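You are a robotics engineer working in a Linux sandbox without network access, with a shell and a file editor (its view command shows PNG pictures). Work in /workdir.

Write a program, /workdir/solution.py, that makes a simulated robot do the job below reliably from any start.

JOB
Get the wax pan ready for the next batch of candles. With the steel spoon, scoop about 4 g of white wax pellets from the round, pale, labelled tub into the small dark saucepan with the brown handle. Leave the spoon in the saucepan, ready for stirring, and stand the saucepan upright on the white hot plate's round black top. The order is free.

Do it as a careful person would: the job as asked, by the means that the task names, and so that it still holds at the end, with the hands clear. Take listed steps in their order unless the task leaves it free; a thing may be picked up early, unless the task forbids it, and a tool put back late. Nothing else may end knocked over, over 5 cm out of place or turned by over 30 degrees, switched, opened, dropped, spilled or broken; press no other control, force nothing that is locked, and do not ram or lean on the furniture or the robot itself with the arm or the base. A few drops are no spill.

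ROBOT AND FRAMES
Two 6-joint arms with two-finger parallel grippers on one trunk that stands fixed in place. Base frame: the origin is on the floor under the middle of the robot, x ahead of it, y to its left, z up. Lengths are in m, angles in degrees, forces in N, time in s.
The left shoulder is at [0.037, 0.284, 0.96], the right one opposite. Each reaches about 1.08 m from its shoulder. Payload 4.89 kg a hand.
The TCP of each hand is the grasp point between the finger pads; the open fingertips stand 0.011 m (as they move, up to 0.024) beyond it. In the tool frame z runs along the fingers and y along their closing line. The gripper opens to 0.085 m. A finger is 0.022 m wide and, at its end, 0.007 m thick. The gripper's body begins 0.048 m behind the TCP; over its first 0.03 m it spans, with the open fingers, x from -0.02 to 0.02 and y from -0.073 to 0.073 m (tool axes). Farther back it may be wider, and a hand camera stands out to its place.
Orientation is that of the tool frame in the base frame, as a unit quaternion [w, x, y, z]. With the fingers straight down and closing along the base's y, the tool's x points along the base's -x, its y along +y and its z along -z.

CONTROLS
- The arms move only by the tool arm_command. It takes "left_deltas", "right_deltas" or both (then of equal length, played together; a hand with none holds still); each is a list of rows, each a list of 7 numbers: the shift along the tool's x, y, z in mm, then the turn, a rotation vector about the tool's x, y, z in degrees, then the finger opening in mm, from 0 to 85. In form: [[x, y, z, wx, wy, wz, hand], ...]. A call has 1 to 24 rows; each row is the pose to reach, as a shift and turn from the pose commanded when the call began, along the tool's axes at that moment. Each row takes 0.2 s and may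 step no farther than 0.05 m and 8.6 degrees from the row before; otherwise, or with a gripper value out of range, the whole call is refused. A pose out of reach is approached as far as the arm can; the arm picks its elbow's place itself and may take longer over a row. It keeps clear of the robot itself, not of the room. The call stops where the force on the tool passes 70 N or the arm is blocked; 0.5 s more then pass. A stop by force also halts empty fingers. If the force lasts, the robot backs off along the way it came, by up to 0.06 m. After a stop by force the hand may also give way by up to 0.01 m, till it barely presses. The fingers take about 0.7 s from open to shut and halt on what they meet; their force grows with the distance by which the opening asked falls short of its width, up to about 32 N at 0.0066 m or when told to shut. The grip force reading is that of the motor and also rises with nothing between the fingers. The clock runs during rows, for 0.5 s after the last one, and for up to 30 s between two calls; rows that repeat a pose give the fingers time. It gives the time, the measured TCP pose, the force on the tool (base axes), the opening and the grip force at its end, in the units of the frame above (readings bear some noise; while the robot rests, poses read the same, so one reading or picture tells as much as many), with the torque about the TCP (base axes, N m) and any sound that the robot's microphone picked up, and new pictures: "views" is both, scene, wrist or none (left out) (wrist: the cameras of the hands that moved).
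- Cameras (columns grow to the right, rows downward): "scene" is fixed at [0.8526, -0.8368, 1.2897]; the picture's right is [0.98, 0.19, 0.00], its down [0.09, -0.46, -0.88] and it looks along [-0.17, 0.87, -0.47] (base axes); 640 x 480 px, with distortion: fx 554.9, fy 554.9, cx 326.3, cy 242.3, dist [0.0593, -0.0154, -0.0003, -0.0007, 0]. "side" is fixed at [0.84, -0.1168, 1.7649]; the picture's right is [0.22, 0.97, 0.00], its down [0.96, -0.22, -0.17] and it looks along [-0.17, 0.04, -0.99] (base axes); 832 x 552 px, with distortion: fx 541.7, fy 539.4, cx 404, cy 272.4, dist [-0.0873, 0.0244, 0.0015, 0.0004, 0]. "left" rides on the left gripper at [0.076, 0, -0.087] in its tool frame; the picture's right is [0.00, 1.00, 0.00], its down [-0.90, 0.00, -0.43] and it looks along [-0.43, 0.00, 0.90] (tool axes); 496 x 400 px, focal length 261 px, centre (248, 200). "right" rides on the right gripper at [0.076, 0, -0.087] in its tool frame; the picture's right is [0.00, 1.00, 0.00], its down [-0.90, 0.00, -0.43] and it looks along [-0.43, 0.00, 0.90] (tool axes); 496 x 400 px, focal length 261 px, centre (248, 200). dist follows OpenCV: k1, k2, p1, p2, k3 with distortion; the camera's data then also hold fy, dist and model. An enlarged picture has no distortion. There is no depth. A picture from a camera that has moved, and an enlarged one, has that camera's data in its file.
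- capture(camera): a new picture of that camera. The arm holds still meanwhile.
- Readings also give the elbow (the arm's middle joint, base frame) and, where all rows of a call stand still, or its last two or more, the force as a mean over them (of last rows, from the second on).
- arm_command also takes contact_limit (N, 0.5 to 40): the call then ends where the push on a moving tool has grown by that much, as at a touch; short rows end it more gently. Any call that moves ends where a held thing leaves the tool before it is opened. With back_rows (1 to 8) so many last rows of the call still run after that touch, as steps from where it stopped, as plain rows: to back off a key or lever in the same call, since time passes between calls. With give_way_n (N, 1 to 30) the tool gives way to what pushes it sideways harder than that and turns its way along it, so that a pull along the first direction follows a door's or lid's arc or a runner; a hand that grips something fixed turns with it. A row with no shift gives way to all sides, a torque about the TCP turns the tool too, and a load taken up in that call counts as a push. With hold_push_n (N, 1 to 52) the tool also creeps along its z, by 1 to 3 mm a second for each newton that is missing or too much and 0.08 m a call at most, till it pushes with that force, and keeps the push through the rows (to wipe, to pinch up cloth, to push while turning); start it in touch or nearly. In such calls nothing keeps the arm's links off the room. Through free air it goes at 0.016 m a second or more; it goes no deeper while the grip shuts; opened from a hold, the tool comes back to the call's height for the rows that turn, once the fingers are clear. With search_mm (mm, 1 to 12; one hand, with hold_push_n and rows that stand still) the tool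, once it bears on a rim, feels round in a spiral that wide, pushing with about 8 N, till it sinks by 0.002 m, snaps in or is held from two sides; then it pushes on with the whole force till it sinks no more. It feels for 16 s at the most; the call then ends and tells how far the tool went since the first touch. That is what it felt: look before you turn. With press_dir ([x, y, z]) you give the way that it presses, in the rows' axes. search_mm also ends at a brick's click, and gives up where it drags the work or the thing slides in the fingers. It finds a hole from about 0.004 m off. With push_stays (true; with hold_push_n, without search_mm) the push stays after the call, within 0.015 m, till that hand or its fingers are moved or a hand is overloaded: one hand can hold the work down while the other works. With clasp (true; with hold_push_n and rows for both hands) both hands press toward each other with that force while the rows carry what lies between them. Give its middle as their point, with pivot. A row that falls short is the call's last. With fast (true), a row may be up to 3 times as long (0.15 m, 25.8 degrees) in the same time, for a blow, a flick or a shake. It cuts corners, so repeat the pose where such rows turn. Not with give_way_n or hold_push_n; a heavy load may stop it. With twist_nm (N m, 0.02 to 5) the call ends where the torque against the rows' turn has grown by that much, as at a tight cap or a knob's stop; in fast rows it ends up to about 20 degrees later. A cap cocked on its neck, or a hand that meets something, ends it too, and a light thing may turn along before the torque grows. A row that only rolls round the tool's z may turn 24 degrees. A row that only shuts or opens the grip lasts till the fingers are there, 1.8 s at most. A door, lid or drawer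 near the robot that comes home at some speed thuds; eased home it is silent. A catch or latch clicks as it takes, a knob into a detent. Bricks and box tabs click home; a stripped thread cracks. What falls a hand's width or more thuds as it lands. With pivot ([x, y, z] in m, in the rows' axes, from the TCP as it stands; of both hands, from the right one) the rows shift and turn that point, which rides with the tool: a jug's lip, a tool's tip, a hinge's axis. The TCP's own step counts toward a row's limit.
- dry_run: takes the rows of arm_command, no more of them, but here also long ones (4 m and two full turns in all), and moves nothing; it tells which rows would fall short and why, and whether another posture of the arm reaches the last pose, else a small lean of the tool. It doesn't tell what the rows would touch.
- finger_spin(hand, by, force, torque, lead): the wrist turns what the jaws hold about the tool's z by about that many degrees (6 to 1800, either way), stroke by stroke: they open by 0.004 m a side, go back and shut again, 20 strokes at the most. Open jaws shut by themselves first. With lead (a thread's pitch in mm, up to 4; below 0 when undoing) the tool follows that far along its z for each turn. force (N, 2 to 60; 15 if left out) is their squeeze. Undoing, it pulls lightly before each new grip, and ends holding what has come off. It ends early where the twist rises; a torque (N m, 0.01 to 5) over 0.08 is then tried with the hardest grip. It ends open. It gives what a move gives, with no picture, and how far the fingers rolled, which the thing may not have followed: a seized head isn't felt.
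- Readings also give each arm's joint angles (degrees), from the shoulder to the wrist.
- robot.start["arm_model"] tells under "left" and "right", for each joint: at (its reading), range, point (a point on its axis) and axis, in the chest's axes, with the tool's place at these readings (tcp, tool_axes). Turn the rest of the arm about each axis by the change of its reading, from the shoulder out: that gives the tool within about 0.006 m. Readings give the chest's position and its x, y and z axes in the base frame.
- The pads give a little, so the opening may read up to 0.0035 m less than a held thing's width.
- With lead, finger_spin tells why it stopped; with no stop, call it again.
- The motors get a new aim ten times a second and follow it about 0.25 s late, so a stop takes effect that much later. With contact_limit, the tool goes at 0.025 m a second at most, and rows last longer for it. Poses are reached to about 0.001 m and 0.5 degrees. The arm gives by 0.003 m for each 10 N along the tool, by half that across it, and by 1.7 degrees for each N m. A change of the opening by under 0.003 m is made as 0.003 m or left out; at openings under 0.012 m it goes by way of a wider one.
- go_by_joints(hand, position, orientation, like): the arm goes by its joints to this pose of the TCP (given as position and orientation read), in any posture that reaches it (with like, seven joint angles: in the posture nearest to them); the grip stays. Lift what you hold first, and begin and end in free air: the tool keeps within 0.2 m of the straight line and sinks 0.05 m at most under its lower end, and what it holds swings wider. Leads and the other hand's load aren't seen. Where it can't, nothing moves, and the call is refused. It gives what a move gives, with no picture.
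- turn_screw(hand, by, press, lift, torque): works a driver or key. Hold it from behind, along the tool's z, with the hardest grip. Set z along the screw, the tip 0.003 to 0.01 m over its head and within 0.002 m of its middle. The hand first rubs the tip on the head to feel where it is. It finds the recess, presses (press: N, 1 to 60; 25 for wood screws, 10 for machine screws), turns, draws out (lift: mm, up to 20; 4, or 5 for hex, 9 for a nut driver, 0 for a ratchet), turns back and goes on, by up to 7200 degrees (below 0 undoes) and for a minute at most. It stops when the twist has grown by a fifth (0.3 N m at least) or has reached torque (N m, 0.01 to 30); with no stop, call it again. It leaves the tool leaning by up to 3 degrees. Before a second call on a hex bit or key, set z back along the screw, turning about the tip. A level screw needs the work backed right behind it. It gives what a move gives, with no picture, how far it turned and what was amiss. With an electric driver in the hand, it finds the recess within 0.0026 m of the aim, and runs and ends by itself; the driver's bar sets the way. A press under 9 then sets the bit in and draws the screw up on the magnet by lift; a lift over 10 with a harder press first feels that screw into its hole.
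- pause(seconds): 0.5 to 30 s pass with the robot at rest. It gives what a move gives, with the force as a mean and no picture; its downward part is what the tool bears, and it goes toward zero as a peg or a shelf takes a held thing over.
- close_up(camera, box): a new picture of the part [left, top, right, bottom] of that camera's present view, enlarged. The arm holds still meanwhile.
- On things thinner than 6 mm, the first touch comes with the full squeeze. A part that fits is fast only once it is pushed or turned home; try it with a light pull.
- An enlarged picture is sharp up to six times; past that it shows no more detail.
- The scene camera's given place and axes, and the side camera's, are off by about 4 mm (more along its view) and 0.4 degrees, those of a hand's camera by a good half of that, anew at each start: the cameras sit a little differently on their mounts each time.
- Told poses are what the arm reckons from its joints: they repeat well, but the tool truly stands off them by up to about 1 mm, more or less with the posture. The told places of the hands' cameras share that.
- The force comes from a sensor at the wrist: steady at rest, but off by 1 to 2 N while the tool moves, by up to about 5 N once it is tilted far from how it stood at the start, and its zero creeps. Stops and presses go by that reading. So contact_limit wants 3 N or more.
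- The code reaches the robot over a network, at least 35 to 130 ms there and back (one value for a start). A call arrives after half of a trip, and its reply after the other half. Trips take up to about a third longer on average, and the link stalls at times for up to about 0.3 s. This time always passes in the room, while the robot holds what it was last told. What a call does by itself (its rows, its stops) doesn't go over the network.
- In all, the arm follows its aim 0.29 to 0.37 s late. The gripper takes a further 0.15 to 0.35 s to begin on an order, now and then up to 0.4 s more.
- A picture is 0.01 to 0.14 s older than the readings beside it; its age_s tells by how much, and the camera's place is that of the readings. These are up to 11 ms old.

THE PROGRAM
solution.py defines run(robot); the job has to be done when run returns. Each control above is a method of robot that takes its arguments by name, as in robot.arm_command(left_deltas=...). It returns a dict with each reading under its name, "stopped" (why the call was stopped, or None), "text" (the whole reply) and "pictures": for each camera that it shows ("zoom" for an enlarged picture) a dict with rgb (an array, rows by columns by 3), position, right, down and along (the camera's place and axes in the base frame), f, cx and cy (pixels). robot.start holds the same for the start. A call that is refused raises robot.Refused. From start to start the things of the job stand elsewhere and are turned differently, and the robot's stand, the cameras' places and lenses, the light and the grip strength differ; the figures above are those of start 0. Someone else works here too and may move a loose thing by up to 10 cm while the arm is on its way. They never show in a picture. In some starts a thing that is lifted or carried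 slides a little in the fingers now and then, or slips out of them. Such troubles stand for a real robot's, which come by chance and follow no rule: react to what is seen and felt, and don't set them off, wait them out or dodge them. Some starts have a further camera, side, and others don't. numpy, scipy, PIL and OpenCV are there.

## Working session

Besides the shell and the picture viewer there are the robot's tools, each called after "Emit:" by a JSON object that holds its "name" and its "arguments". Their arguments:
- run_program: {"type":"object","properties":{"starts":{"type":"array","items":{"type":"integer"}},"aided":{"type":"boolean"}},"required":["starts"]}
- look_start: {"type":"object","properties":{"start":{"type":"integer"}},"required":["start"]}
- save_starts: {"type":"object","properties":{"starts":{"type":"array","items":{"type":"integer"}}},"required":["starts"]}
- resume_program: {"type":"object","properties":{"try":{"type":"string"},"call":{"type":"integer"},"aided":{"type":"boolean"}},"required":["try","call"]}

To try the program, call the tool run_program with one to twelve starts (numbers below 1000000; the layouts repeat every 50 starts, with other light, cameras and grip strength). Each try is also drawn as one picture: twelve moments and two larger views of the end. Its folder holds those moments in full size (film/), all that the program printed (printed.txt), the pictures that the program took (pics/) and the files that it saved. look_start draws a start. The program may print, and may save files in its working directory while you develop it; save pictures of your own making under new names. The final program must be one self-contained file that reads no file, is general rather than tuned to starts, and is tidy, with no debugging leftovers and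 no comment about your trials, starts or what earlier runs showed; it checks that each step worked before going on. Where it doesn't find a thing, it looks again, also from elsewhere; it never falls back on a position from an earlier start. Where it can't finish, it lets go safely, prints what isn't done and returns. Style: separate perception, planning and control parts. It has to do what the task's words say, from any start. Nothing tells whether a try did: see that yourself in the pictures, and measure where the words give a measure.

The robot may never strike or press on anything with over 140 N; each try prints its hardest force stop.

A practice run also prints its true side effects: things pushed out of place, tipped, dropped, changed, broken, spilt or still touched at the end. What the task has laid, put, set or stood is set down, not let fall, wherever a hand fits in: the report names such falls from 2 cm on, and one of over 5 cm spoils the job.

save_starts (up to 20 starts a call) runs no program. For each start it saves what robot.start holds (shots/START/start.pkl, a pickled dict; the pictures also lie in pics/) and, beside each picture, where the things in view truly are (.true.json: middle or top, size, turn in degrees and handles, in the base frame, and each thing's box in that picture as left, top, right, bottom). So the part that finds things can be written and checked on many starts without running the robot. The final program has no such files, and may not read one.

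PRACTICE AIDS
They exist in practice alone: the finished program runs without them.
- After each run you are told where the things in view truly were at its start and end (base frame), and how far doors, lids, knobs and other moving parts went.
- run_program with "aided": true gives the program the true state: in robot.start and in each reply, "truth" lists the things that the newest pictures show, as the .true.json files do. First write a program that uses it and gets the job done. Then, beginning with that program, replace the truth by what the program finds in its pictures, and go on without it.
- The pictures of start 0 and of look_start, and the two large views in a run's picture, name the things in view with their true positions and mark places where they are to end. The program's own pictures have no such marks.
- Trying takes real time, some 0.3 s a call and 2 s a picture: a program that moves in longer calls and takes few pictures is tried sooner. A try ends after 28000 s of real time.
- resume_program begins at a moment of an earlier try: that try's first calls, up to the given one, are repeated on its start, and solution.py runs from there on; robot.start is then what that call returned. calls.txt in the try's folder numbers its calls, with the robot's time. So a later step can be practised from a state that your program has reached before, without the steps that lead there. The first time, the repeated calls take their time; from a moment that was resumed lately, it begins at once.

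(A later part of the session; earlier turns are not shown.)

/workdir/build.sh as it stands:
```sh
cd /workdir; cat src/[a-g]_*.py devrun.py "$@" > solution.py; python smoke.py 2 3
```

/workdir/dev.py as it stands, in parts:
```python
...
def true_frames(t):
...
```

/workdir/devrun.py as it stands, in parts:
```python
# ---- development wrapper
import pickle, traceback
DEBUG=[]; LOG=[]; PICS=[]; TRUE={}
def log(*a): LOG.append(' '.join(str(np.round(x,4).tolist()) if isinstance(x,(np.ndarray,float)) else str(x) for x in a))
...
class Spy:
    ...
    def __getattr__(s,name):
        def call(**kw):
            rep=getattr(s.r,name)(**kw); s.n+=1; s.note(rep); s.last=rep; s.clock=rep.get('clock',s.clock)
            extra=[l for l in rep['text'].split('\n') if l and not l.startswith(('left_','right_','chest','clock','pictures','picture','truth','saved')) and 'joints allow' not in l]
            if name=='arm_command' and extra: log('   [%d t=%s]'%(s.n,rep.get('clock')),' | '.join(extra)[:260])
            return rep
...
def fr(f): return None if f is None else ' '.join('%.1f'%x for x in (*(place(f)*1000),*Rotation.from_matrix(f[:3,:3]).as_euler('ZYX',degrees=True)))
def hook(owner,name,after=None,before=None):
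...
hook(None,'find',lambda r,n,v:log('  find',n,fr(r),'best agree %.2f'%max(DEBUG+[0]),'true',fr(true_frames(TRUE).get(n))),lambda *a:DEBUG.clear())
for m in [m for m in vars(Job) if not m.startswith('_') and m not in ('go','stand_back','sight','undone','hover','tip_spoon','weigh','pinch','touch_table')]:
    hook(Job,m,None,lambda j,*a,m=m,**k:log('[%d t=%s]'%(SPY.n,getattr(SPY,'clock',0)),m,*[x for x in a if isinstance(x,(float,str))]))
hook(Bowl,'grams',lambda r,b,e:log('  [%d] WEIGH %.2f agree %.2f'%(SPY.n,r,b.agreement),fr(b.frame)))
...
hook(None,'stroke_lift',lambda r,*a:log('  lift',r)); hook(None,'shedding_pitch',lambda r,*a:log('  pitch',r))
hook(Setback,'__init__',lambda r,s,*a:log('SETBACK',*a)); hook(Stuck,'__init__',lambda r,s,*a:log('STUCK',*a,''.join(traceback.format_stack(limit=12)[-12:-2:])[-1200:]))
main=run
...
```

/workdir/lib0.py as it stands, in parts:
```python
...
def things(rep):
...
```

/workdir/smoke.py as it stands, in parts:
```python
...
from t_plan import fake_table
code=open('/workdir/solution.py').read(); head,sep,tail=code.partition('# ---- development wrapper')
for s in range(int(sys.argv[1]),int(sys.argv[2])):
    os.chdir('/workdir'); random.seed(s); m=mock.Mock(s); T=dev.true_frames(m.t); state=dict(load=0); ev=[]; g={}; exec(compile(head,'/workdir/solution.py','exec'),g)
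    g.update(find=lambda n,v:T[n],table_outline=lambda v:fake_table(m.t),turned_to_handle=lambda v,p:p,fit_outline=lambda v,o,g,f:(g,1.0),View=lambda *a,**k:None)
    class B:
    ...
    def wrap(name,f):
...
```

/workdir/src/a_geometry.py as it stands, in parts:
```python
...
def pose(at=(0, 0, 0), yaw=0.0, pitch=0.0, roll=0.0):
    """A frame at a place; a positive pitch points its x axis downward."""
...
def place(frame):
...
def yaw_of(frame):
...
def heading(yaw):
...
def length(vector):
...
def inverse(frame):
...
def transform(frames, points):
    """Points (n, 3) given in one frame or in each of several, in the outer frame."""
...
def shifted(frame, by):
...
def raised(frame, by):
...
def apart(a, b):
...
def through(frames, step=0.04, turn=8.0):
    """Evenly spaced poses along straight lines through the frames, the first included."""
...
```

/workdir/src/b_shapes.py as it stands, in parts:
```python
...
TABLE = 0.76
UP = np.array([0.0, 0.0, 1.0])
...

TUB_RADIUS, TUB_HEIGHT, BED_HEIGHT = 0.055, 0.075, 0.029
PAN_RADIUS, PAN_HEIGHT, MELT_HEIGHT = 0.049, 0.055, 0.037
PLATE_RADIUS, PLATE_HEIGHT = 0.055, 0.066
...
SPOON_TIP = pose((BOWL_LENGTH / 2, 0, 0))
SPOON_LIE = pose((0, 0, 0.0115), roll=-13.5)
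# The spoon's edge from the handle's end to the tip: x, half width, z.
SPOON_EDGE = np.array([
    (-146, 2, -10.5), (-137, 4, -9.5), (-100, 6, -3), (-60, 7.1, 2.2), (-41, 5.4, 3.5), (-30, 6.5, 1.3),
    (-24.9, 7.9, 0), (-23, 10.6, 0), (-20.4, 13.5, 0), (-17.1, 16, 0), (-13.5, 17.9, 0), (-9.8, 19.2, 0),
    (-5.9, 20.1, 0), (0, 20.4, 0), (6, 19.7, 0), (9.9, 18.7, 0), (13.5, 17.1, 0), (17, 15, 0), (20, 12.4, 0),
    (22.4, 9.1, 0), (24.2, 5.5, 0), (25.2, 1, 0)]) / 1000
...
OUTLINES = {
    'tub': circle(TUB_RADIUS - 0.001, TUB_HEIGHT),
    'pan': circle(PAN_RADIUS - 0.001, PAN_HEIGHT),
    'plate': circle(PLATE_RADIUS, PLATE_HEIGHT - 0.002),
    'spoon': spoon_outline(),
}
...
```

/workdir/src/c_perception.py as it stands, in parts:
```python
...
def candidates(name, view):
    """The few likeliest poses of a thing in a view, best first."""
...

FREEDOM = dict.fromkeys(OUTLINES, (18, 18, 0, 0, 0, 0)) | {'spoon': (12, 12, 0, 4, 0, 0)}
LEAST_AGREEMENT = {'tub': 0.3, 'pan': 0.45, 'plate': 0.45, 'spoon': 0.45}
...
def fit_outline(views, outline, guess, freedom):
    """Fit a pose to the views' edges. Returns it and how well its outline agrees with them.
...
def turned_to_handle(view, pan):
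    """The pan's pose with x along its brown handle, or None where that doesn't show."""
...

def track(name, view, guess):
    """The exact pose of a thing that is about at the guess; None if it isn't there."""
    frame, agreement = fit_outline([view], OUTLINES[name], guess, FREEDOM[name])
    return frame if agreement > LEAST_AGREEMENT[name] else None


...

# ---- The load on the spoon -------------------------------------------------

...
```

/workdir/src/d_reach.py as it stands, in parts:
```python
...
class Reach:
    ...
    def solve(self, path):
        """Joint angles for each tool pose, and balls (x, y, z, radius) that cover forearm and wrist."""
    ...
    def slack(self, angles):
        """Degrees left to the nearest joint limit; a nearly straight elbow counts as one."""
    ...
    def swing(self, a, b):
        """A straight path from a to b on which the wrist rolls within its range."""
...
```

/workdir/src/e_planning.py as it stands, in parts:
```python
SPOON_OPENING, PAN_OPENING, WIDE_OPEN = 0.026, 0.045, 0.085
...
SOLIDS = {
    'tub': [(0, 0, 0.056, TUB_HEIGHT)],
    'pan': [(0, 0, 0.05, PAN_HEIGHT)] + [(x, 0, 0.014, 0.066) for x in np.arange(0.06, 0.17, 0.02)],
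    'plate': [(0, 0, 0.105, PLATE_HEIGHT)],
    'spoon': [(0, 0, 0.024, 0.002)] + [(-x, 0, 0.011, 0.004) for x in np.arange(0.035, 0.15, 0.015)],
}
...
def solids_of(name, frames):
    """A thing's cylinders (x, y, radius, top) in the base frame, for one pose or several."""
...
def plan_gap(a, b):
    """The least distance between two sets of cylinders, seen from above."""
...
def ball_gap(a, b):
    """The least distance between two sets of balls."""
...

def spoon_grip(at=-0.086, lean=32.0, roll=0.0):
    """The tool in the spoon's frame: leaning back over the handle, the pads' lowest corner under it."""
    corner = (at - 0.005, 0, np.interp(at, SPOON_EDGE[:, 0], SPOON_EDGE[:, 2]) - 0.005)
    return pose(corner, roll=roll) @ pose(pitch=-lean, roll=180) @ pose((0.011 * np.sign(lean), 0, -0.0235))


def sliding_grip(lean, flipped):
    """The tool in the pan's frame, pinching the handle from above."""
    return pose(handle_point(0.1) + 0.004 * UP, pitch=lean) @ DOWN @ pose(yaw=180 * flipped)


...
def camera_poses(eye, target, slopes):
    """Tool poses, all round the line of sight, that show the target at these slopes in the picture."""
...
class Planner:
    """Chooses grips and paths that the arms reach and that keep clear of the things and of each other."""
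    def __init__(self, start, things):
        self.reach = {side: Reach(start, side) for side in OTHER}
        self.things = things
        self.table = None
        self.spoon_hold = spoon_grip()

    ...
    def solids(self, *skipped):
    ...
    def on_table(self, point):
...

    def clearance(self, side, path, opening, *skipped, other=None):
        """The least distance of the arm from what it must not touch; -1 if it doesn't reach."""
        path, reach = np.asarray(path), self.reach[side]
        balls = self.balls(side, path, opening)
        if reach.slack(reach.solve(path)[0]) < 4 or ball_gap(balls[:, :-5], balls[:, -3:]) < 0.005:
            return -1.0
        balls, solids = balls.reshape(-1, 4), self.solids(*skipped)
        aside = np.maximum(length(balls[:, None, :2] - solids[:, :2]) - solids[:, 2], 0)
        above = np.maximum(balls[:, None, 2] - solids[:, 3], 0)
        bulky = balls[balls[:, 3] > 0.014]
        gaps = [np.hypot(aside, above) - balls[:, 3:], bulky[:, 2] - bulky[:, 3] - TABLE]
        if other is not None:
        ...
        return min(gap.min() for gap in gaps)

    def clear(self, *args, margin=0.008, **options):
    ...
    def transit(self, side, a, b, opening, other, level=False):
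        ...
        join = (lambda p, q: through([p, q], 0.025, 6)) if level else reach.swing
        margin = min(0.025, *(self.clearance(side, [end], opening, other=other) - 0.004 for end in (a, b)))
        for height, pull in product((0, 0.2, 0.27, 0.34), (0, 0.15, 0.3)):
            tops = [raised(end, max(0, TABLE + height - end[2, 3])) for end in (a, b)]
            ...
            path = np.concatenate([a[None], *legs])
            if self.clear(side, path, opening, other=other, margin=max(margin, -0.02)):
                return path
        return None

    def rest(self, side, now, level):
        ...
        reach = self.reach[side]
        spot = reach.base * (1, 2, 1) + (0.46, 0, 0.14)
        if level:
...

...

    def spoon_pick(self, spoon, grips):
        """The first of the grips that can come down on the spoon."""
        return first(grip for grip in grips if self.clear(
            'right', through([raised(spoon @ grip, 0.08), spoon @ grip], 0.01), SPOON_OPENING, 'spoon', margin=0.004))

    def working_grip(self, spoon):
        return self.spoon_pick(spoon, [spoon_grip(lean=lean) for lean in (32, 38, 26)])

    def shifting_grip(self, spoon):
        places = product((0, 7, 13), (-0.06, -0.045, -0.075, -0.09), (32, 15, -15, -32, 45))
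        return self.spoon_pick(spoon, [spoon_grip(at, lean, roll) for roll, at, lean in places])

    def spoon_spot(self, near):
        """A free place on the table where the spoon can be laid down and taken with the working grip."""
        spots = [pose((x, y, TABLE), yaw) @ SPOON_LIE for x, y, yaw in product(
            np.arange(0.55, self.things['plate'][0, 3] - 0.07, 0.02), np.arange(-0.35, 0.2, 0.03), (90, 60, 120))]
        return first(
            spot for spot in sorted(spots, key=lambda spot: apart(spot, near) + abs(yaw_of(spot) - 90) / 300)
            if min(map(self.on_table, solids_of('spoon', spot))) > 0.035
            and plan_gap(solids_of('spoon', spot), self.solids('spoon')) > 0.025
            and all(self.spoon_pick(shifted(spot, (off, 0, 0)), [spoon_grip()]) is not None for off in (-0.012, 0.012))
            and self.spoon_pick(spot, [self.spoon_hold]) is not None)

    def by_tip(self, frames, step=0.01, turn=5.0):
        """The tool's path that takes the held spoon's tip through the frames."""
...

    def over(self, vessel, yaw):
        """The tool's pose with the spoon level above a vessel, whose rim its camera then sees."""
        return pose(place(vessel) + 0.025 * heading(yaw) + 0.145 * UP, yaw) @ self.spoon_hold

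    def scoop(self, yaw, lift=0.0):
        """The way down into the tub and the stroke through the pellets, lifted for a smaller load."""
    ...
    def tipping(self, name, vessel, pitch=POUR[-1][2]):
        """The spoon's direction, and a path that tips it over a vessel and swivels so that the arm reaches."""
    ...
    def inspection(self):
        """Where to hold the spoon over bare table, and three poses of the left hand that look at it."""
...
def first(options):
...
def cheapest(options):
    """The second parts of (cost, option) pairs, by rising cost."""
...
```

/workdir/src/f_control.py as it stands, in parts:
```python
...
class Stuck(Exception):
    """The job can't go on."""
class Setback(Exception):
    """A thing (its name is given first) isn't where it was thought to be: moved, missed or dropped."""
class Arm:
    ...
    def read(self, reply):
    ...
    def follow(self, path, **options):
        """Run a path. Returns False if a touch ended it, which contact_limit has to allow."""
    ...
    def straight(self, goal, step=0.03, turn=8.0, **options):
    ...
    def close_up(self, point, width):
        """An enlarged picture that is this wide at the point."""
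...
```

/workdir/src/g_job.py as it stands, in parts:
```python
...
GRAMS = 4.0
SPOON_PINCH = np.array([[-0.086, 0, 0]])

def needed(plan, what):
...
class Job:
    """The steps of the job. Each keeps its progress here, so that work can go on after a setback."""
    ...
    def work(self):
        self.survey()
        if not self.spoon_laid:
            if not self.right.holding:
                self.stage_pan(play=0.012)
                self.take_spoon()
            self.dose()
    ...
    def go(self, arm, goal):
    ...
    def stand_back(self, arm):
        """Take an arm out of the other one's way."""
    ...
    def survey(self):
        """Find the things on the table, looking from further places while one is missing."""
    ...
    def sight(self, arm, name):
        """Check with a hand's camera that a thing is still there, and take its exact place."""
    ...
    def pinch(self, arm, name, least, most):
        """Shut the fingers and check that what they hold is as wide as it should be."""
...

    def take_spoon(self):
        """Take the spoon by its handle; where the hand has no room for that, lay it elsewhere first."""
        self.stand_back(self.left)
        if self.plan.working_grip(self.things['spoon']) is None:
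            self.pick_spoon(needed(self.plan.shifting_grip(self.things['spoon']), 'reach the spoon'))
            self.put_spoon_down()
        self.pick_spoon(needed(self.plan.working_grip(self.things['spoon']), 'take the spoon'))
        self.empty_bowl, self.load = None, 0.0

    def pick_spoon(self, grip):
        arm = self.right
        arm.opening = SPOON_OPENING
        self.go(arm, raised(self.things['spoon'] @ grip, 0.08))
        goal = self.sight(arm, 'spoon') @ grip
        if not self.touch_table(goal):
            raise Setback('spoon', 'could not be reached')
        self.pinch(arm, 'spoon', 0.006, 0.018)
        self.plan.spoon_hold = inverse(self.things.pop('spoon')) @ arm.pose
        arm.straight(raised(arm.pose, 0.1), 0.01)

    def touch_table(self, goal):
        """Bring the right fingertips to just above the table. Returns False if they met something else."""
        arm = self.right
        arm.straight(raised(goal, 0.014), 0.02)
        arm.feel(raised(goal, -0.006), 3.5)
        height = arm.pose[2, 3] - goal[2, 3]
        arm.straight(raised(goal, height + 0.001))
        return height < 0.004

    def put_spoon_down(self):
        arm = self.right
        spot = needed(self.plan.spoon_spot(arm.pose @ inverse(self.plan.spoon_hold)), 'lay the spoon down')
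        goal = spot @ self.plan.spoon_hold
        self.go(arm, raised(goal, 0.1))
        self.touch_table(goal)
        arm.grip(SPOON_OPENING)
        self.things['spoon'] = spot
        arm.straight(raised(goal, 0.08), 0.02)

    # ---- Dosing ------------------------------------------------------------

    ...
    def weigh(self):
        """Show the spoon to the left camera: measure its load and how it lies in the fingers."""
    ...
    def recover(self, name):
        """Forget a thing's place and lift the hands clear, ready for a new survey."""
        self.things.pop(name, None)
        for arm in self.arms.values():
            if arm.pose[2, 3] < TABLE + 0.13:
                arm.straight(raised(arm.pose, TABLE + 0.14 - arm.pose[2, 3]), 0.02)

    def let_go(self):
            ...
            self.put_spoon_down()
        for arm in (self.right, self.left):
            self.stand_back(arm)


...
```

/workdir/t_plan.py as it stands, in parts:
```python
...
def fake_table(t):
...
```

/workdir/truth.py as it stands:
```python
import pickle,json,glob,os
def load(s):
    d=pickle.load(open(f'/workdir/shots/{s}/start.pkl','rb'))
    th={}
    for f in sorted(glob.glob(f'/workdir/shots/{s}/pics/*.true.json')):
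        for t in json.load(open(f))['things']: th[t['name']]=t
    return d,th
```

View /workdir/tmp/m.png

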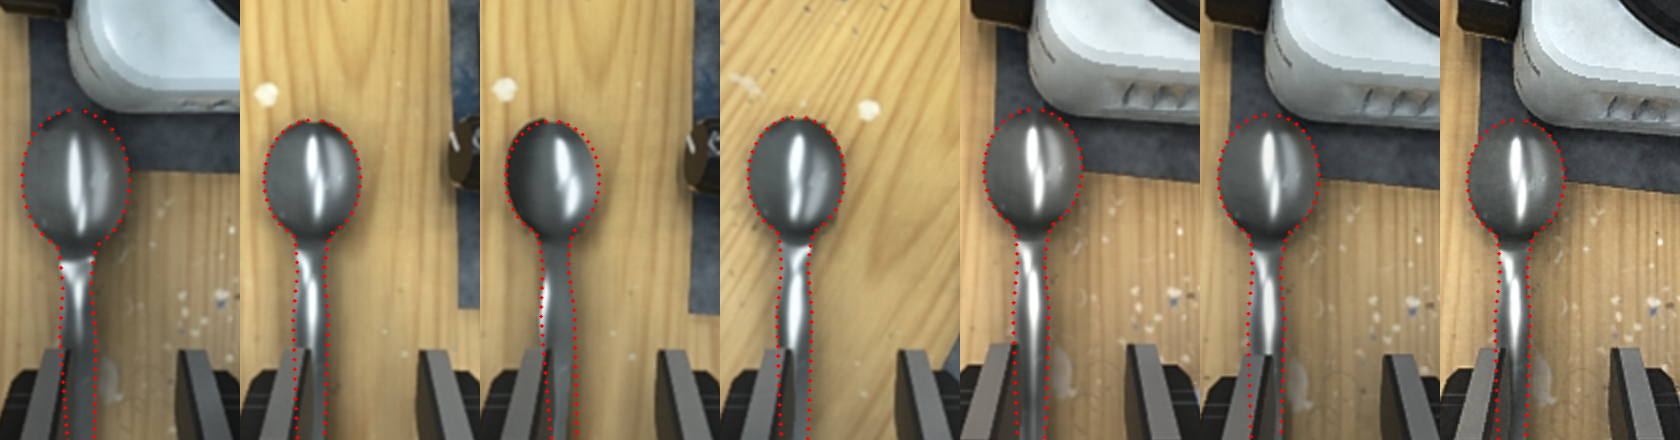

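```bash
cd /workdir && python - <<'E'
def edit(f,pairs):
    s=open(f).read()
    for a,b in pairs:
        if isinstance(a,tuple):
            i=s.index(a[0]); j=s.index(a[1],i); s=s[:i]+b+s[j:]
        else:
            assert a in s,a; s=s.replace(a,b)
    open(f,'w').write(s)
import inspect
open('ed.py','w').write('''def edit(f,pairs):
    s=open(f).read()
    for a,b in pairs:
        if isinstance(a,tuple):
            i=s.index(a[0]); j=s.index(a[1],i); s=s[:i]+b+s[j:]
        else:
            assert a in s,a; s=s.replace(a,b)
    open(f,'w').write(s)
''')
edit('src/b_shapes.py',[("= 0.055, 0.075, 0.029","= 0.056, 0.075, 0.029"),("TUB_RADIUS - 0.001","TUB_RADIUS"),("PAN_RADIUS - 0.001","PAN_RADIUS"),
("SPOON_LIE = pose((0, 0, 0.0115), roll=-13.5)","SPOON_ROLL = 13.5  # on the table it lies rolled to one side or the other\nSPOON_LIE = pose((0, 0, 0.0115), roll=-SPOON_ROLL)")])
edit('src/c_perception.py',[("(18, 18, 0, 0, 0, 0)) | {'spoon': (12, 12, 0, 4, 0, 0)}","(18, 18, 5, 0, 0, 0)) | {'spoon': (12, 12, 4, 4, 0, 15)}"),
(("def track(","# ---- The load"),'''def fit_standing(name, view, guess):
    """The exact pose of a thing that stands about at the guess, and its agreement; (None, 0) if it doesn't."""
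    frame, agreement = fit_outline([view], OUTLINES[name], pose(place(guess), yaw_of(guess)), FREEDOM[name])
    if agreement < LEAST_AGREEMENT[name]:
        return None, 0.0
    roll = np.copysign(SPOON_ROLL, frame[2, 1]) if name == 'spoon' else 0
    return pose((*frame[:2, 3], guess[2, 3]), yaw_of(frame), roll=roll), agreement


def track(name, view, guess):
    return fit_standing(name, view, guess)[0]


def find(name, views):
    """The pose of a thing that stands on the table, from the view that shows it best; else None."""
    best, best_merit = None, 0.0
    for view in views:
        for likeness, guess in candidates(name, view):
            frame, agreement = fit_standing(name, view, guess)
            if name == 'pan' and frame is not None:
                frame = turned_to_handle(view, frame)
            if frame is not None and likeness * agreement > best_merit:
                best, best_merit = frame, likeness * agreement
    return best


''')])
edit('src/e_planning.py',[(("def spoon_grip(","def sliding_grip"),'''def spoon_grip(at=-0.091, lean=32.0, roll=0.0, depth=0.0045):
    """The tool in the spoon's frame: leaning back over the handle, the pads' lowest corner this deep under it."""
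    corner = (at, 0, np.interp(at, SPOON_EDGE[:, 0], SPOON_EDGE[:, 2]) - depth)
    return pose(corner, roll=roll) @ pose(pitch=-lean, roll=180) @ pose((0.011 * np.sign(lean), 0, -0.0235))


# On the table only the pads' corners get hold of the handle. The left hand then holds the spoon's neck
# while the right one takes a firm grip.
PICKING_GRIPS = [spoon_grip(lean=lean) for lean in (32, 38, 26)]
SHIFTING_GRIPS = [spoon_grip(at, lean, roll) for roll, at, lean in product(
    (0, 7, -7, 13, -13), (-0.065, -0.05, -0.08, -0.095), (32, 15, -15, -32, 45))]
HELPING_GRIP = spoon_grip(-0.048, -40, depth=0.013)
FIRM_GRIP = spoon_grip(-0.102, 45, depth=0.018)


'''),
("self.spoon_hold = spoon_grip()","self.spoon_hold = FIRM_GRIP"),
(("    def working_grip","    def spoon_spot"),""),
("[spoon_grip()]) is not None","PICKING_GRIPS) is not None"),
("            if min(map(self.on_table, solids_of('spoon', spot))) > 0.035\n            and plan_gap(solids_of('spoon', spot), self.solids('spoon')) > 0.025\n","            if self.is_bare(spot)\n"),
('''    def by_tip(''','''    def is_bare(self, spoon):
        """Whether there is bare table under and around the spoon in this pose."""
        shape = solids_of('spoon', spoon)
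        return min(map(self.on_table, shape)) > 0.035 and plan_gap(shape, self.solids('spoon')) > 0.025

    def regripping_spot(self, near):
        """A pose of the spoon, low over bare table, in which both hands can hold it."""
        spots = [pose((x, y, TABLE + height), yaw) for x, y, height, yaw in product(
            np.arange(0.55, self.things['plate'][0, 3] - 0.07, 0.02), np.arange(-0.26, 0.2, 0.03),
            (0.04, 0.07, 0.11), (90, 115))]
        return first(
            spot for spot in sorted(spots, key=lambda spot: apart(spot, near) + 5 * spot[2, 3])
            if self.is_bare(spot) and self.clear('right', spot @ [self.spoon_hold, FIRM_GRIP], SPOON_OPENING)
            and self.clear('left', [raised(spot, 0.06), spot] @ HELPING_GRIP, SPOON_OPENING, margin=0.015))

    def by_tip('''),
("place(vessel) + 0.025 * heading(yaw) + 0.145 * UP","place(vessel) + 0.005 * heading(yaw) + 0.145 * UP"),
("with the working grip","with a picking grip"),
])
edit('src/g_job.py',[("SPOON_PINCH = np.array([[-0.086, 0, 0]])","SPOON_PINCH = np.array([[-0.1, 0, 0]])"),
(("    def take_spoon","    def touch_table"),'''    def take_spoon(self):
        """Take the spoon by its handle; where the hand has no room for that, lay it elsewhere first."""
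        self.stand_back(self.left)
        if not self.pick_spoon():
            self.put_spoon_down()
            if not self.pick_spoon():
                raise Stuck('there is no room to take the spoon by its handle')
        self.regrip()
        self.empty_bowl, self.load = None, 0.0

    def pick_spoon(self):
        """Pick the spoon off the table. Returns whether the grip leaves its neck free."""
        arm, grips = self.right, PICKING_GRIPS + SHIFTING_GRIPS
        arm.opening = SPOON_OPENING
        spoon = self.things['spoon']
        self.go(arm, raised(spoon @ needed(self.plan.spoon_pick(spoon, grips), 'reach the spoon'), 0.08))
        spoon = self.sight(arm, 'spoon')
        grip = needed(self.plan.spoon_pick(spoon, grips), 'reach the spoon')
        arm.straight(raised(spoon @ grip, 0.08))
        if not self.touch_table(spoon @ grip):
            raise Setback('spoon', 'could not be reached')
        self.pinch(arm, 'spoon', 0.006, 0.018)
        self.plan.spoon_hold = inverse(self.things.pop('spoon')) @ arm.pose
        arm.straight(raised(arm.pose, 0.09), 0.012)
        return any(grip is other for other in PICKING_GRIPS)

    def regrip(self):
        """The left hand holds the spoon while the right one takes a firm grip on it."""
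        left, right = self.left, self.right
        spot = needed(self.plan.regripping_spot(right.pose @ inverse(self.plan.spoon_hold)), 'regrip the spoon')
        self.go(right, raised(spot, 0.06) @ self.plan.spoon_hold)
        right.straight(spot @ self.plan.spoon_hold, 0.02)
        left.opening = SPOON_OPENING
        ready = raised(spot, 0.03) @ HELPING_GRIP @ pose((0, 0, -0.05))
        self.go(left, ready)
        left.straight(spot @ HELPING_GRIP, 0.012)
        self.pinch(left, 'spoon', 0.006, 0.02)
        right.grip(SPOON_OPENING)
        right.straight(spot @ FIRM_GRIP, 0.005, 4)
        self.pinch(right, 'spoon', 0.006, 0.018)
        self.plan.spoon_hold = FIRM_GRIP
        left.grip(SPOON_OPENING)
        left.straight(ready, 0.02)
        self.stand_back(left)
        right.straight(raised(right.pose, 0.08), 0.02)

'''),
("""        self.things.pop(name, None)
        for arm in self.arms.values():
""","""        self.things.pop(name, None)
        for arm in self.arms.values():
            if arm.holding == name:
                arm.grip(PAN_OPENING)
"""),
("""        self.survey()
        if not self.spoon_laid:
            if not self.right.holding:
""","""        self.survey()
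        if not self.spoon_laid:
            if not self.right.holding:
                self.plan.spoon_hold = FIRM_GRIP
"""),
("""        for arm in (self.right, self.left):
            self.stand_back(arm)
""","""        self.recover(None)
""")])
edit('devrun.py',[("            rep=getattr(s.r,name)(**kw)","            if time.time()-T0>CAP: raise KeyError('real-time cap')\n            rep=getattr(s.r,name)(**kw)"),("import pickle, traceback","import pickle, traceback, time\nT0=time.time(); CAP=5400"),
("''.join(traceback.format_stack(limit=12)[-12:-2:])[-1200:]","[(f.name,f.lineno) for f in traceback.extract_stack()[5:-2] if f.name!='new']"),
("and 'joints allow' not in l]","and 'joints allow' not in l and 'as much as was asked' not in l]"),
("log('[%d t=%s]'%(SPY.n,getattr(SPY,'clock',0))","log('[%d t=%d r=%d]'%(SPY.n,SPY.clock,time.time()-T0)"),("'touch_table')","'touch_table','work','stage_pan','dose','take_spoon')")])
E
sh build.sh; python smoke.py 0 40 2>&1 | grep -v "^ " | grep -v Done; cat tmp/log.txt | head -30
```

```text
2 Done, with about 4.0 g of pellets.
     246 98 sc sh sh po
0 Stopping: found no way to move the right arm.
Could not take the hands clear: found no way to move the right arm.
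Not done: 4 g of pellets in the pan (it has about 0.0 g); the spoon in the pan; the pan on the hot plate.
5 Stopping: found no way to move the right arm.
Could not take the hands clear: found no way to move the right arm.
Not done: 4 g of pellets in the pan (it has about 0.0 g); the spoon in the pan; the pan on the hot plate.
9 Stopping: found no way to move the right arm.
Could not take the hands clear: found no way to move the right arm.
Not done: 4 g of pellets in the pan (it has about 0.0 g); the spoon in the pan; the pan on the hot plate.
10 Stopping: found no way to move the right arm.
Could not take the hands clear: found no way to move the right arm.
Not done: 4 g of pellets in the pan (it has about 0.0 g); the spoon in the pan; the pan on the hot plate.
15 Stopping: found no way to move the right arm.
Could not take the hands clear: found no way to move the right arm.
Not done: 4 g of pellets in the pan (it has about 0.0 g); the spoon in the pan; the pan on the hot plate.
22 Stopping: found no way to move the right arm.
Could not take the hands clear: found no way to move the right arm.
Not done: 4 g of pellets in the pan (it has about 0.0 g); the spoon in the pan; the pan on the hot plate.
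26 Stopping: found no way to move the right arm.
Could not take the hands clear: found no way to move the right arm.
Not done: 4 g of pellets in the pan (it has about 0.0 g); the spoon in the pan; the pan on the hot plate.
27 Stopping: found no way to move the right arm.
Could not take the hands clear: found no way to move the right arm.
Not done: 4 g of pellets in the pan (it has about 0.0 g); the spoon in the pan; the pan on the hot plate.
28 Stopping: found no way to move the right arm.
Could not take the hands clear: found no way to move the right arm.
Not done: 4 g of pellets in the pan (it has about 0.0 g); the spoon in the pan; the pan on the hot plate.
29 Stopping: there is no room to take the spoon by its handle.
Could not take the hands clear: found no way to move the right arm.
Not done: 4 g of pellets in the pan (it has about 0.0 g); the spoon in the pan; the pan on the hot plate.
30 Stopping: there is no room to take the spoon by its handle.
Not done: 4 g of pellets in the pan (it has about 0.0 g); the spoon in the pan; the pan on the hot plate.
31 Stopping: there is no room to take the spoon by its handle.
Not done: 4 g of pellets in the pan (it has about 0.0 g); the spoon in the pan; the pan on the hot plate.
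32 Stopping: found no way to move the right arm.
Could not take the hands clear: found no way to move the right arm.
Not done: 4 g of pellets in the pan (it has about 0.0 g); the spoon in the pan; the pan on the hot plate.
34 Stopping: found no way to move the right arm.
Could not take the hands clear: found no way to move the right arm.
Not done: 4 g of pellets in the pan (it has about 0.0 g); the spoon in the pan; the pan on the hot plate.
36 Stopping: found no way to move the right arm.
Could not take the hands clear: found no way to move the right arm.
Not done: 4 g of pellets in the pan (it has about 0.0 g); the spoon in the pan; the pan on the hot plate.
38 Stopping: found no way to move the right arm.
Could not take the hands clear: found no way to move the right arm.
Not done: 4 g of pellets in the pan (it has about 0.0 g); the spoon in the pan; the pan on the hot plate.
[0 t=0 r=0] survey
  find tub 648.0 -311.0 760.0 0.0 0.0 0.0 best agree 0.00 true 648.0 -311.0 760.0 0.0 0.0 0.0
  find pan 730.5 268.8 760.0 -36.0 0.0 0.0 best agree 0.00 true 730.5 268.8 760.0 -36.0 0.0 0.0
  find plate 987.0 -14.0 760.0 0.0 0.0 0.0 best agree 0.00 true 987.0 -14.0 760.0 0.0 0.0 0.0
  find spoon 908.2 -102.2 771.5 85.0 0.0 -13.5 best agree 0.00 true 908.2 -102.2 771.5 85.0 0.0 -13.5
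[13 t=22 r=1] take_handle
  feel False [-0.0, -0.0, 0.0]
  gap 0.017
[18 t=38 r=1] leave_handle
[21 t=44 r=1] pick_spoon
  track spoon agree 1.00 [0.0, 0.0, 0.0] true [0.0, 0.0, 0.0]
  feel False [0.0, 0.0, -0.0]
  gap 0.0105
[29 t=57 r=1] regrip
  gap 0.017
  gap 0.0105
  [52] WEIGH 0.00 agree 1.00 760.0 -220.0 885.0 90.0 0.0 0.0
[52 t=103 r=1] scoop 4.0
  yaw 120 drift [0.0, 0.0, 0.0]
  track tub agree 1.00 [0.0, 0.0, 0.0] true [0.0, 0.0, 0.0]
  lift 0.001
  [65] WEIGH 3.32 agree 1.00 760.0 -220.0 885.0 90.0 0.0 -0.0
[65 t=130 r=1] pour
  track pan agree 1.00 [0.0, 0.0, 0.0] true [-10.5, -148.8, 0.0]
  [79] WEIGH 0.00 agree 1.00 760.0 -220.0 885.0 90.0 0.0 0.0
[79 t=166 r=2] scoop 0.6767
  yaw 45 drift [0.0, 0.0, 0.0]
  track tub agree 1.00 [0.0, 0.0, 0.0] true [0.0, 0.0, 0.0]
  lift 0.0066
  [92] WEIGH 0.69 agree 1.00 760.0 -220.0 885.0 90.0 0.0 0.0
```

```bash
cd /workdir && for s in 0 5 9 10 29; do python smoke.py $s $((s+1)) >/dev/null; grep STUCK tmp/log.txt | head -1; done; python - <<'E'
from dev import *
G=PICKING_GRIPS+SHIFTING_GRIPS
for s in range(40):
    d,t=load(s); T=true_frames(t); P=Planner(d,T); o=[]
    for roll in (0,27):
        sp=T['spoon']@pose(roll=roll); g=P.spoon_pick(sp,G); i=None if g is None else [k for k,x in enumerate(G) if x is g][0]
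        R=P.reach['right']; o.append((i,[round(R.slack(R.solve(raised(sp@G[0],h)[None])[0])) for h in (0,0.09)]))
    print(s,o,end='; ')
E
```

```text
STUCK found no way to move the right arm [('weigh', 1187), ('go', 1048), ('needed', 1008)]
STUCK found no way to move the right arm [('weigh', 1187), ('go', 1048), ('needed', 1008)]
STUCK found no way to move the right arm [('weigh', 1187), ('go', 1048), ('needed', 1008)]
STUCK found no way to move the right arm [('weigh', 1187), ('go', 1048), ('needed', 1008)]
STUCK there is no room to take the spoon by its handle []
0 [(0, [47, 47]), (0, [15, 8])]; 1 [(4, [48, 48]), (2, [35, 31])]; 2 [(3, [48, 48]), (0, [46, 43])]; 3 [(0, [48, 48]), (0, [31, 27])]; 4 [(0, [48, 48]), (0, [30, 26])]; 5 [(0, [41, 39]), (47, [-16, -16])]; 6 [(0, [46, 44]), (7, [4, -9])]; 7 [(0, [41, 39]), (47, [-16, -16])]; 8 [(0, [32, 29]), (87, [-16, -16])]; 9 [(0, [47, 47]), (0, [34, 29])]; 10 [(4, [47, 47]), (0, [18, 12])]; 11 [(0, [48, 48]), (0, [31, 26])]; 12 [(0, [47, 47]), (0, [21, 16])]; 13 [(0, [48, 48]), (0, [46, 43])]; 14 [(0, [48, 48]), (0, [23, 18])]; 15 [(5, [47, 47]), (0, [38, 34])]; 16 [(0, [48, 48]), (0, [22, 17])]; 17 [(4, [43, 42]), (22, [-6, -16])]; 18 [(0, [47, 47]), (0, [41, 37])]; 19 [(0, [47, 47]), (0, [27, 22])]; 20 [(0, [31, 29]), (87, [-16, -16])]; 21 [(0, [48, 48]), (0, [23, 18])]; 22 [(0, [46, 44]), (17, [0, -16])]; 23 [(0, [48, 48]), (0, [31, 27])]; 24 [(0, [33, 31]), (87, [-16, -16])]; 25 [(0, [43, 41]), (22, [-8, -16])]; 26 [(0, [44, 42]), (43, [-9, -16])]; 27 [(0, [38, 36]), (47, [-16, -16])]; 28 [(5, [49, 49]), (0, [18, 13])]; 29 [(0, [31, 28]), (87, [-16, -16])]; 30 [(5, [42, 40]), (47, [-16, -16])]; 31 [(0, [43, 41]), (43, [-16, -16])]; 32 [(0, [48, 48]), (0, [15, 8])]; 33 [(3, [48, 48]), (0, [22, 17])]; 34 [(22, [44, 42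]), (22, [-4, -16])]; 35 [(0, [39, 37]), (47, [-16, -16])]; 36 [(0, [47, 47]), (0, [35, 31])]; 37 [(0, [48, 48]), (0, [38, 35])]; 38 [(0, [46, 44]), (17, [0, -16])]; 39 [(0, [49, 49]), (0, [19, 13])]; 
```

```bash
cd /workdir && python - <<'E'
from ed import edit
edit('src/e_planning.py',[('''def sliding_grip''','''def grounded(frame):
    """The tool's pose above or below this one in which the fingertips, opened for the spoon, meet the table."""
    corners = np.array(list(product((-0.011, 0.011), (-0.02, 0.02), (0.023,))))
    return raised(frame, TABLE - transform(frame, corners)[:, 2].min())


def sliding_grip'''),
(("    def spoon_pick","    def is_bare"),'''    def spoon_pick(self, spoon, grips):
        """The first of the grips that can come down on the spoon."""
        return first(grip for grip in grips if self.clear(
            'right', through([raised(spoon @ grip, 0.09), grounded(spoon @ grip)], 0.01), SPOON_OPENING, 'spoon',
            margin=0.004))

    def spoon_spots(self):
        """Level poses of the spoon on the part of the table in front of the hot plate."""
        return [pose((x, y, TABLE + SPOON_LIE[2, 3]), yaw) for x, y, yaw in product(
            np.arange(0.55, self.things['plate'][0, 3] - 0.07, 0.02), np.arange(-0.35, 0.2, 0.03), (90, 115, 65))]

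    def parking_spot(self, near):
        """A free place where the spoon can be laid down and taken with a picking grip, however it rolls."""
        lie = pose(roll=np.copysign(SPOON_ROLL, near[2, 1]))
        errors = [pose((0, off, 0), roll=roll) for off, roll in product((-0.012, 0.012), (-SPOON_ROLL, SPOON_ROLL))]
        return first(
            spot @ lie for spot in cheapest((apart(spot, near) + abs(yaw_of(spot) - 90) / 300, spot)
                                            for spot in self.spoon_spots())
            if self.is_bare(spot) and self.spoon_pick(spot @ lie, [self.spoon_hold]) is not None
            and all(self.spoon_pick(spot @ error, PICKING_GRIPS) is not None for error in errors))

'''),
(("        spots = [pose((x, y, TABLE + height), yaw)","        return first(\n            spot for spot in sorted(spots, key=lambda spot: apart(spot, near) + 5"),"        spots = [raised(spot, height) for spot, height in product(self.spoon_spots(), (0.03, 0.06, 0.1))]\n")])
edit('src/g_job.py',[("self.plan.spoon_spot(","self.plan.parking_spot("),("""        arm = self.right
        arm.straight(raised(goal, 0.014), 0.02)""","""        arm, goal = self.right, grounded(goal)
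        arm.straight(raised(goal, 0.014), 0.02)"""),("self.go(arm, raised(goal, 0.1))","self.go(arm, raised(goal, 0.09))")])
E
sh build.sh; python smoke.py 0 1; tail -8 tmp/log.txt; python - <<'E'
from dev import *
from t_plan import fake_table
d,t=load(0); T=true_frames(t); P=Planner(d,T); P.table=fake_table(t); del T['spoon']
st=P.inspection()[0]; print(place(st)); R=P.reach['right']
a=P.tipping('pan',T['pan'])[1][0]
for a in (a,P.scoop(120)[1][-1],P.scoop(45)[1][-1]):
  path=through([a,st@FIRM_GRIP],0.05,12); print(R.solve(path)[0].round()[[0,-1]]); print([round(P.clearance('right',[p],0.0),3) for p in path])
E
```

```text
2 Done, with about 4.0 g of pellets.
     245 98 sc sh sh po
0 Stopping: found no way to move the right arm.
Could not take the hands clear: found no way to move the right arm.
Not done: 4 g of pellets in the pan (it has about 0.0 g); the spoon in the pan; the pan on the hot plate.
     52 27 
  gap 0.0105
[18 t=26 r=0] regrip
  gap 0.017
  gap 0.0105
STUCK found no way to move the right arm [('weigh', 1197), ('go', 1058), ('needed', 1018)]
[32 t=52 r=0] let_go
[32 t=52 r=0] put_spoon_down
STUCK found no way to move the right arm [('put_spoon_down', 1167), ('go', 1058), ('needed', 1018)]
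[ 0.84  -0.16   0.885]
[[ -6.  35.  96. 125.  45.  82.]
 [-11.  48.  67. 104.  46.  74.]]
[np.float64(0.046), np.float64(0.049), np.float64(0.053), np.float64(0.056), np.float64(0.063)]
[[-20.  60.  39.  62.  63.  31.]
 [-11.  48.  67. 104.  46.  74.]]
[np.float64(0.044), np.float64(0.03), np.float64(0.03), np.float64(0.04), np.float64(0.063)]
[[-28.  25. 122. 163.  47. 113.]
 [-11.  48.  67. 104.  46.  74.]]
[np.float64(0.044), np.float64(0.024), np.float64(0.027), np.float64(0.03), np.float64(0.036), np.float64(0.063)]
```

```bash
cd /workdir && python - <<'E'
from ed import edit
edit('src/e_planning.py',[(("    def clearance(","        aside = "),'''    def clearance(self, side, path, opening, *skipped, other=None):
        """The least distance of the arm from what it must not touch; nearness to its own limits counts too."""
        path, reach = np.asarray(path), self.reach[side]
        balls = self.balls(side, path, opening)
        limits = [reach.slack(reach.solve(path)[0]) / 500, 3 * ball_gap(balls[:, :-5], balls[:, -3:]) - 0.007]
        balls, solids = balls.reshape(-1, 4), self.solids(*skipped)
'''),("gaps = [np.hypot(aside","gaps = [*limits, np.hypot(aside"),
("self.clear('right', spot @ [self.spoon_hold, FIRM_GRIP], SPOON_OPENING)\n            and self.clear('left', [raised(spot, 0.06), spot] @ HELPING_GRIP, SPOON_OPENING, margin=0.015))",
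"all(\n                self.clear(side, [raised(spot, 0.08), spot] @ grip, SPOON_OPENING, margin=0.012)\n                for side, grip in (('right', self.spoon_hold), ('right', FIRM_GRIP), ('left', HELPING_GRIP))))")])
edit('smoke.py',[("fit_outline=lambda v,o,g,f:(g,1.0)","fit_outline=lambda v,o,g,f:(g@dev.pose(roll=ROLL*(f[5]==15)),1.0)"),("code=open","ROLL=int(sys.argv[3]) if len(sys.argv)>3 else -1\ncode=open")])
E
sh build.sh; time python smoke.py 0 40 2>&1 | grep -v "^ " | grep -v Done;  python smoke.py 0 40 1 2>&1 | grep -v "^ " | grep -v Done
```

```text
2 Done, with about 4.0 g of pellets.
     264 113 sc sh sh po
30 Stopping: found no way to move the right arm.
Could not take the hands clear: found no way to move the right arm.
Not done: 4 g of pellets in the pan (it has about 0.0 g); the spoon in the pan; the pan on the hot plate.
28 Stopping: found no way to move the right arm.
Not done: 4 g of pellets in the pan (it has about 0.0 g); the spoon in the pan; the pan on the hot plate.
real	1m7.577s
user	1m7.273s
sys	0m0.395s
```

```bash
cd /workdir && cat > dbg.py <<'E'
def _t(r,P,side,a,b,op,other,level=False):
    if r is None:
        path=through([a,b],0.05,10) if level else P.reach[side].swing(a,b)
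        print(side,level,fr(a),'|',fr(b),'|',fr(other)); print(P.reach[side].solve(path)[0].round()); print([round(float(P.clearance(side,[p],op,other=other)),3) for p in path])
hook(Planner,'transit',_t)
E
sh build.sh dbg.py; python smoke.py 30 31 | head -16; grep STUCK tmp/log.txt; python smoke.py 28 29 1; grep STUCK tmp/log.txt
```

```text
2 Done, with about 4.0 g of pellets.
     264 113 sc sh sh po
30 right True 895.6 -76.0 874.0 91.4 14.6 166.0 | 664.7 -149.5 874.0 86.4 14.6 166.0 | 520.0 839.6 1100.2 170.0 0.0 180.0
[[ 19.  63.  37. 110. 108. 104.]
 [ 19.  54.  54. 117. 108. 105.]
 [ 19.  48.  67. 123. 108. 106.]
 [ 19.  42.  78. 128. 108. 107.]
 [ 19.  36.  87. 132. 108. 108.]
 [ 19.  31.  96. 135. 109. 110.]]
[0.042, 0.024, 0.02, 0.02, 0.024, 0.059]
Stopping: found no way to move the right arm.
right True 895.6 -76.0 874.0 91.4 14.6 166.0 | 664.7 -149.5 874.0 86.4 14.6 166.0 | 520.0 839.6 1100.2 170.0 0.0 180.0
[[ 19.  63.  37. 110. 108. 104.]
 [ 19.  54.  54. 117. 108. 105.]
 [ 19.  48.  67. 123. 108. 106.]
 [ 19.  42.  78. 128. 108. 107.]
 [ 19.  36.  87. 132. 108. 108.]
 [ 19.  31.  96. 135. 109. 110.]]
STUCK found no way to move the right arm [('put_spoon_down', 1167), ('go', 1058), ('needed', 1018)]
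STUCK found no way to move the right arm [('put_spoon_down', 1167), ('go', 1058), ('needed', 1018)]
28 right True 893.3 -158.3 874.3 79.7 -31.0 -164.2 | 651.4 -204.1 875.0 90.0 -32.0 180.0 | 519.9 840.0 1100.0 -120.0 0.0 180.0
[[ -0.  66.  29.  83.  58.  92.]
 [ -1.  54.  53.  97.  58.  91.]
 [ -1.  46.  69. 106.  58.  90.]
 [ -2.  39.  82. 115.  58.  88.]
 [ -3.  32.  94. 122.  58.  87.]
 [ -5.  26. 105. 128.  58.  85.]]
[0.027, 0.023, 0.021, 0.022, 0.03, 0.069]
Stopping: found no way to move the right arm.
Not done: 4 g of pellets in the pan (it has about 0.0 g); the spoon in the pan; the pan on the hot plate.
     39 22 
STUCK found no way to move the right arm [('regrip', 1138), ('go', 1058), ('needed', 1018)]
```

```bash
cd /workdir && python - <<'E'
from ed import edit
edit('src/e_planning.py',[("reach.base * (1, 2, 1)","reach.base * (1, 1.4, 1)"),
("""        margin = min(0.025, *(self.clearance(side, [end], opening, other=other) - 0.004 for end in (a, b)))
        for height, pull in product((0, 0.2, 0.27, 0.34), (0, 0.15, 0.3)):""","""        room = max(self.clearance(side, [a], opening, other=other), -0.015)
        room = min(room, max(self.clearance(side, [b], opening, other=other), 0)) - 0.004
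        for margin, height, pull in product((0.02, 0.008), (0, 0.2, 0.27, 0.34), (0, 0.15, 0.3)):"""),("margin=max(margin, -0.02)","margin=min(margin, room)")])
E
cat > cal.py <<'E'
def cal_pour(j):
    P=j.plan
    if not hasattr(j,'piles'): j.piles=[]
    st=place(j.station[0])*(1,1,0)+TABLE*UP
    spots=[pose((x,y,TABLE)) for x in np.arange(0.56,0.8,0.02) for y in np.arange(-0.35,0.45,0.02)]
    room=lambda s:min(plan_gap(np.array([[s[0,3],s[1,3],0,0]]),P.solids())+0.0,P.on_table(place(s)),length(place(s)-st)-0.06,*[apart(s,q)-0.06 for q in j.piles])
    for s in sorted(spots,key=room,reverse=True):
        P.things['pile']=raised(s,-0.02); SOLIDS['pile']=SOLIDS['pan'][:1]; r=P.tipping('pile',P.things['pile']); del P.things['pile']
        if r:
            path=np.array([shifted(p,(0.05*(0.5-np.clip((i/len(r[1])-0.4)/0.5,0,1)),0,0)) for i,p in enumerate(r[1])])
            if P.clear('right',path,0.01): break
    log('  PILE',place(s),room(s),j.load); j.piles.append(s)
    j.go(j.right,raised(path[0],0.05)); j.right.follow(path); j.poured+=j.load; j.load=0; j.right.follow(list(path[::-2])+[raised(path[0],0.05)]); j.weigh(); j.poured-=j.load
def cal_end(j):
    j.stand_back(j.right)
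    for s in j.piles:
        for a in (j.left,):
            opts=[(abs(P.solve(f[None])[0][0,5]),f) for P in [j.plan.reach['left']] for f in camera_poses(place(s)+0.25*UP,place(s),[(0,-0.33)])]
            j.go(a,first(f for f in cheapest(opts) if j.plan.clear('left',[f],0.03,other=j.right.pose))); a.close_up(place(s),0.18)
    print('est %.2f'%j.poured); j.right.holding=None; raise Stuck('cal')
Job.pour=cal_pour; Job.lay_spoon=cal_end; Job.undone=lambda j:[]; CAP=3300
E
sh build.sh; python smoke.py 0 40 2>&1 | grep -v "^ " | grep -v Done;  python smoke.py 0 40 1 2>&1 | grep -v "^ " | grep -v Done; sh build.sh cal.py; tail -5 tmp/log.txt
```

```text
2 Done, with about 4.0 g of pellets.
     240 106 sc sh sh po
2 Stopping: the right amount of pellets would not stay on the spoon.
Done, with about 4.0 g of pellets.
     859 297 sc sh sh
STUCK the right amount of pellets would not stay on the spoon []
[373 t=847 r=51] let_go
[373 t=847 r=51] put_spoon_down
  feel False [0.0, 0.0, 0.0]
[379 t=855 r=51] recover
```

```bash
cd /workdir && python - <<'E'
s=open('smoke.py').read().split('\n')
i=[k for k,l in enumerate(s) if l.startswith("    wrap('scoop'")][0]; s[i],s[i+1]=s[i+1],s[i]
open('smoke.py','w').write('\n'.join(s))
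E
sh build.sh cal.py; python smoke.py 0 15 | grep -v "^ " | paste - - - | cut -c1-100
```

```text
2 est 4.03
Stopping: cal.
Done, with about 4.0 g of pellets.
     214 92 sc sh sh po
0 est 4.24	Stopping: cal.	Done, with about 4.2 g of pellets.
1 est 4.39	Stopping: cal.	Done, with about 4.4 g of pellets.
2 est 4.03	Stopping: cal.	Done, with about 4.0 g of pellets.
3 est 4.11	Stopping: cal.	Done, with about 4.1 g of pellets.
4 est 3.84	Stopping: cal.	Done, with about 3.8 g of pellets.
5 est 4.23	Stopping: cal.	Done, with about 4.2 g of pellets.
6 est 4.34	Stopping: cal.	Done, with about 4.3 g of pellets.
7 est 3.82	Stopping: cal.	Done, with about 3.8 g of pellets.
8 est 4.05	Stopping: cal.	Done, with about 4.0 g of pellets.
9 CRASH swapaxes(frames[..., :3, :3], -1, -2) + frames[..., None, :3, 3]	IndexError: too many indice
10 est 3.79	Stopping: cal.	Done, with about 3.8 g of pellets.
11 est 3.62	Stopping: cal.	Done, with about 3.6 g of pellets.
12 est 3.87	Stopping: cal.	Done, with about 3.9 g of pellets.
13 est 4.16	Stopping: cal.	Done, with about 4.2 g of pellets.
14 CRASH swapaxes(frames[..., :3, :3], -1, -2) + frames[..., None, :3, 3]	IndexError: too many indic
```

```bash
cd /workdir && sed -i "s/opts=\[(abs(P.solve(f\[None\])\[0\]\[0,5\]),f) for P in \[j.plan.reach\['left'\]\] for f in camera_poses(place(s)+0.25\*UP,/opts=[(abs(P.solve(f[None])[0][0,5])+b*5000,f) for P in [j.plan.reach['left']] for b in (0,0.05,0.1,0.2) for f in camera_poses(place(s)+(-b,b,0.25),/" cal.py && sh build.sh cal.py; python smoke.py 9 10;  python smoke.py 14 15
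```

```text
2 est 4.03
Stopping: cal.
Done, with about 4.0 g of pellets.
     214 92 sc sh sh po
9 est 3.83
Stopping: cal.
Done, with about 3.8 g of pellets.
     205 81 sc sh po sc po
14 est 4.21
Stopping: cal.
Done, with about 4.2 g of pellets.
     232 92 sc po sc sh po
```

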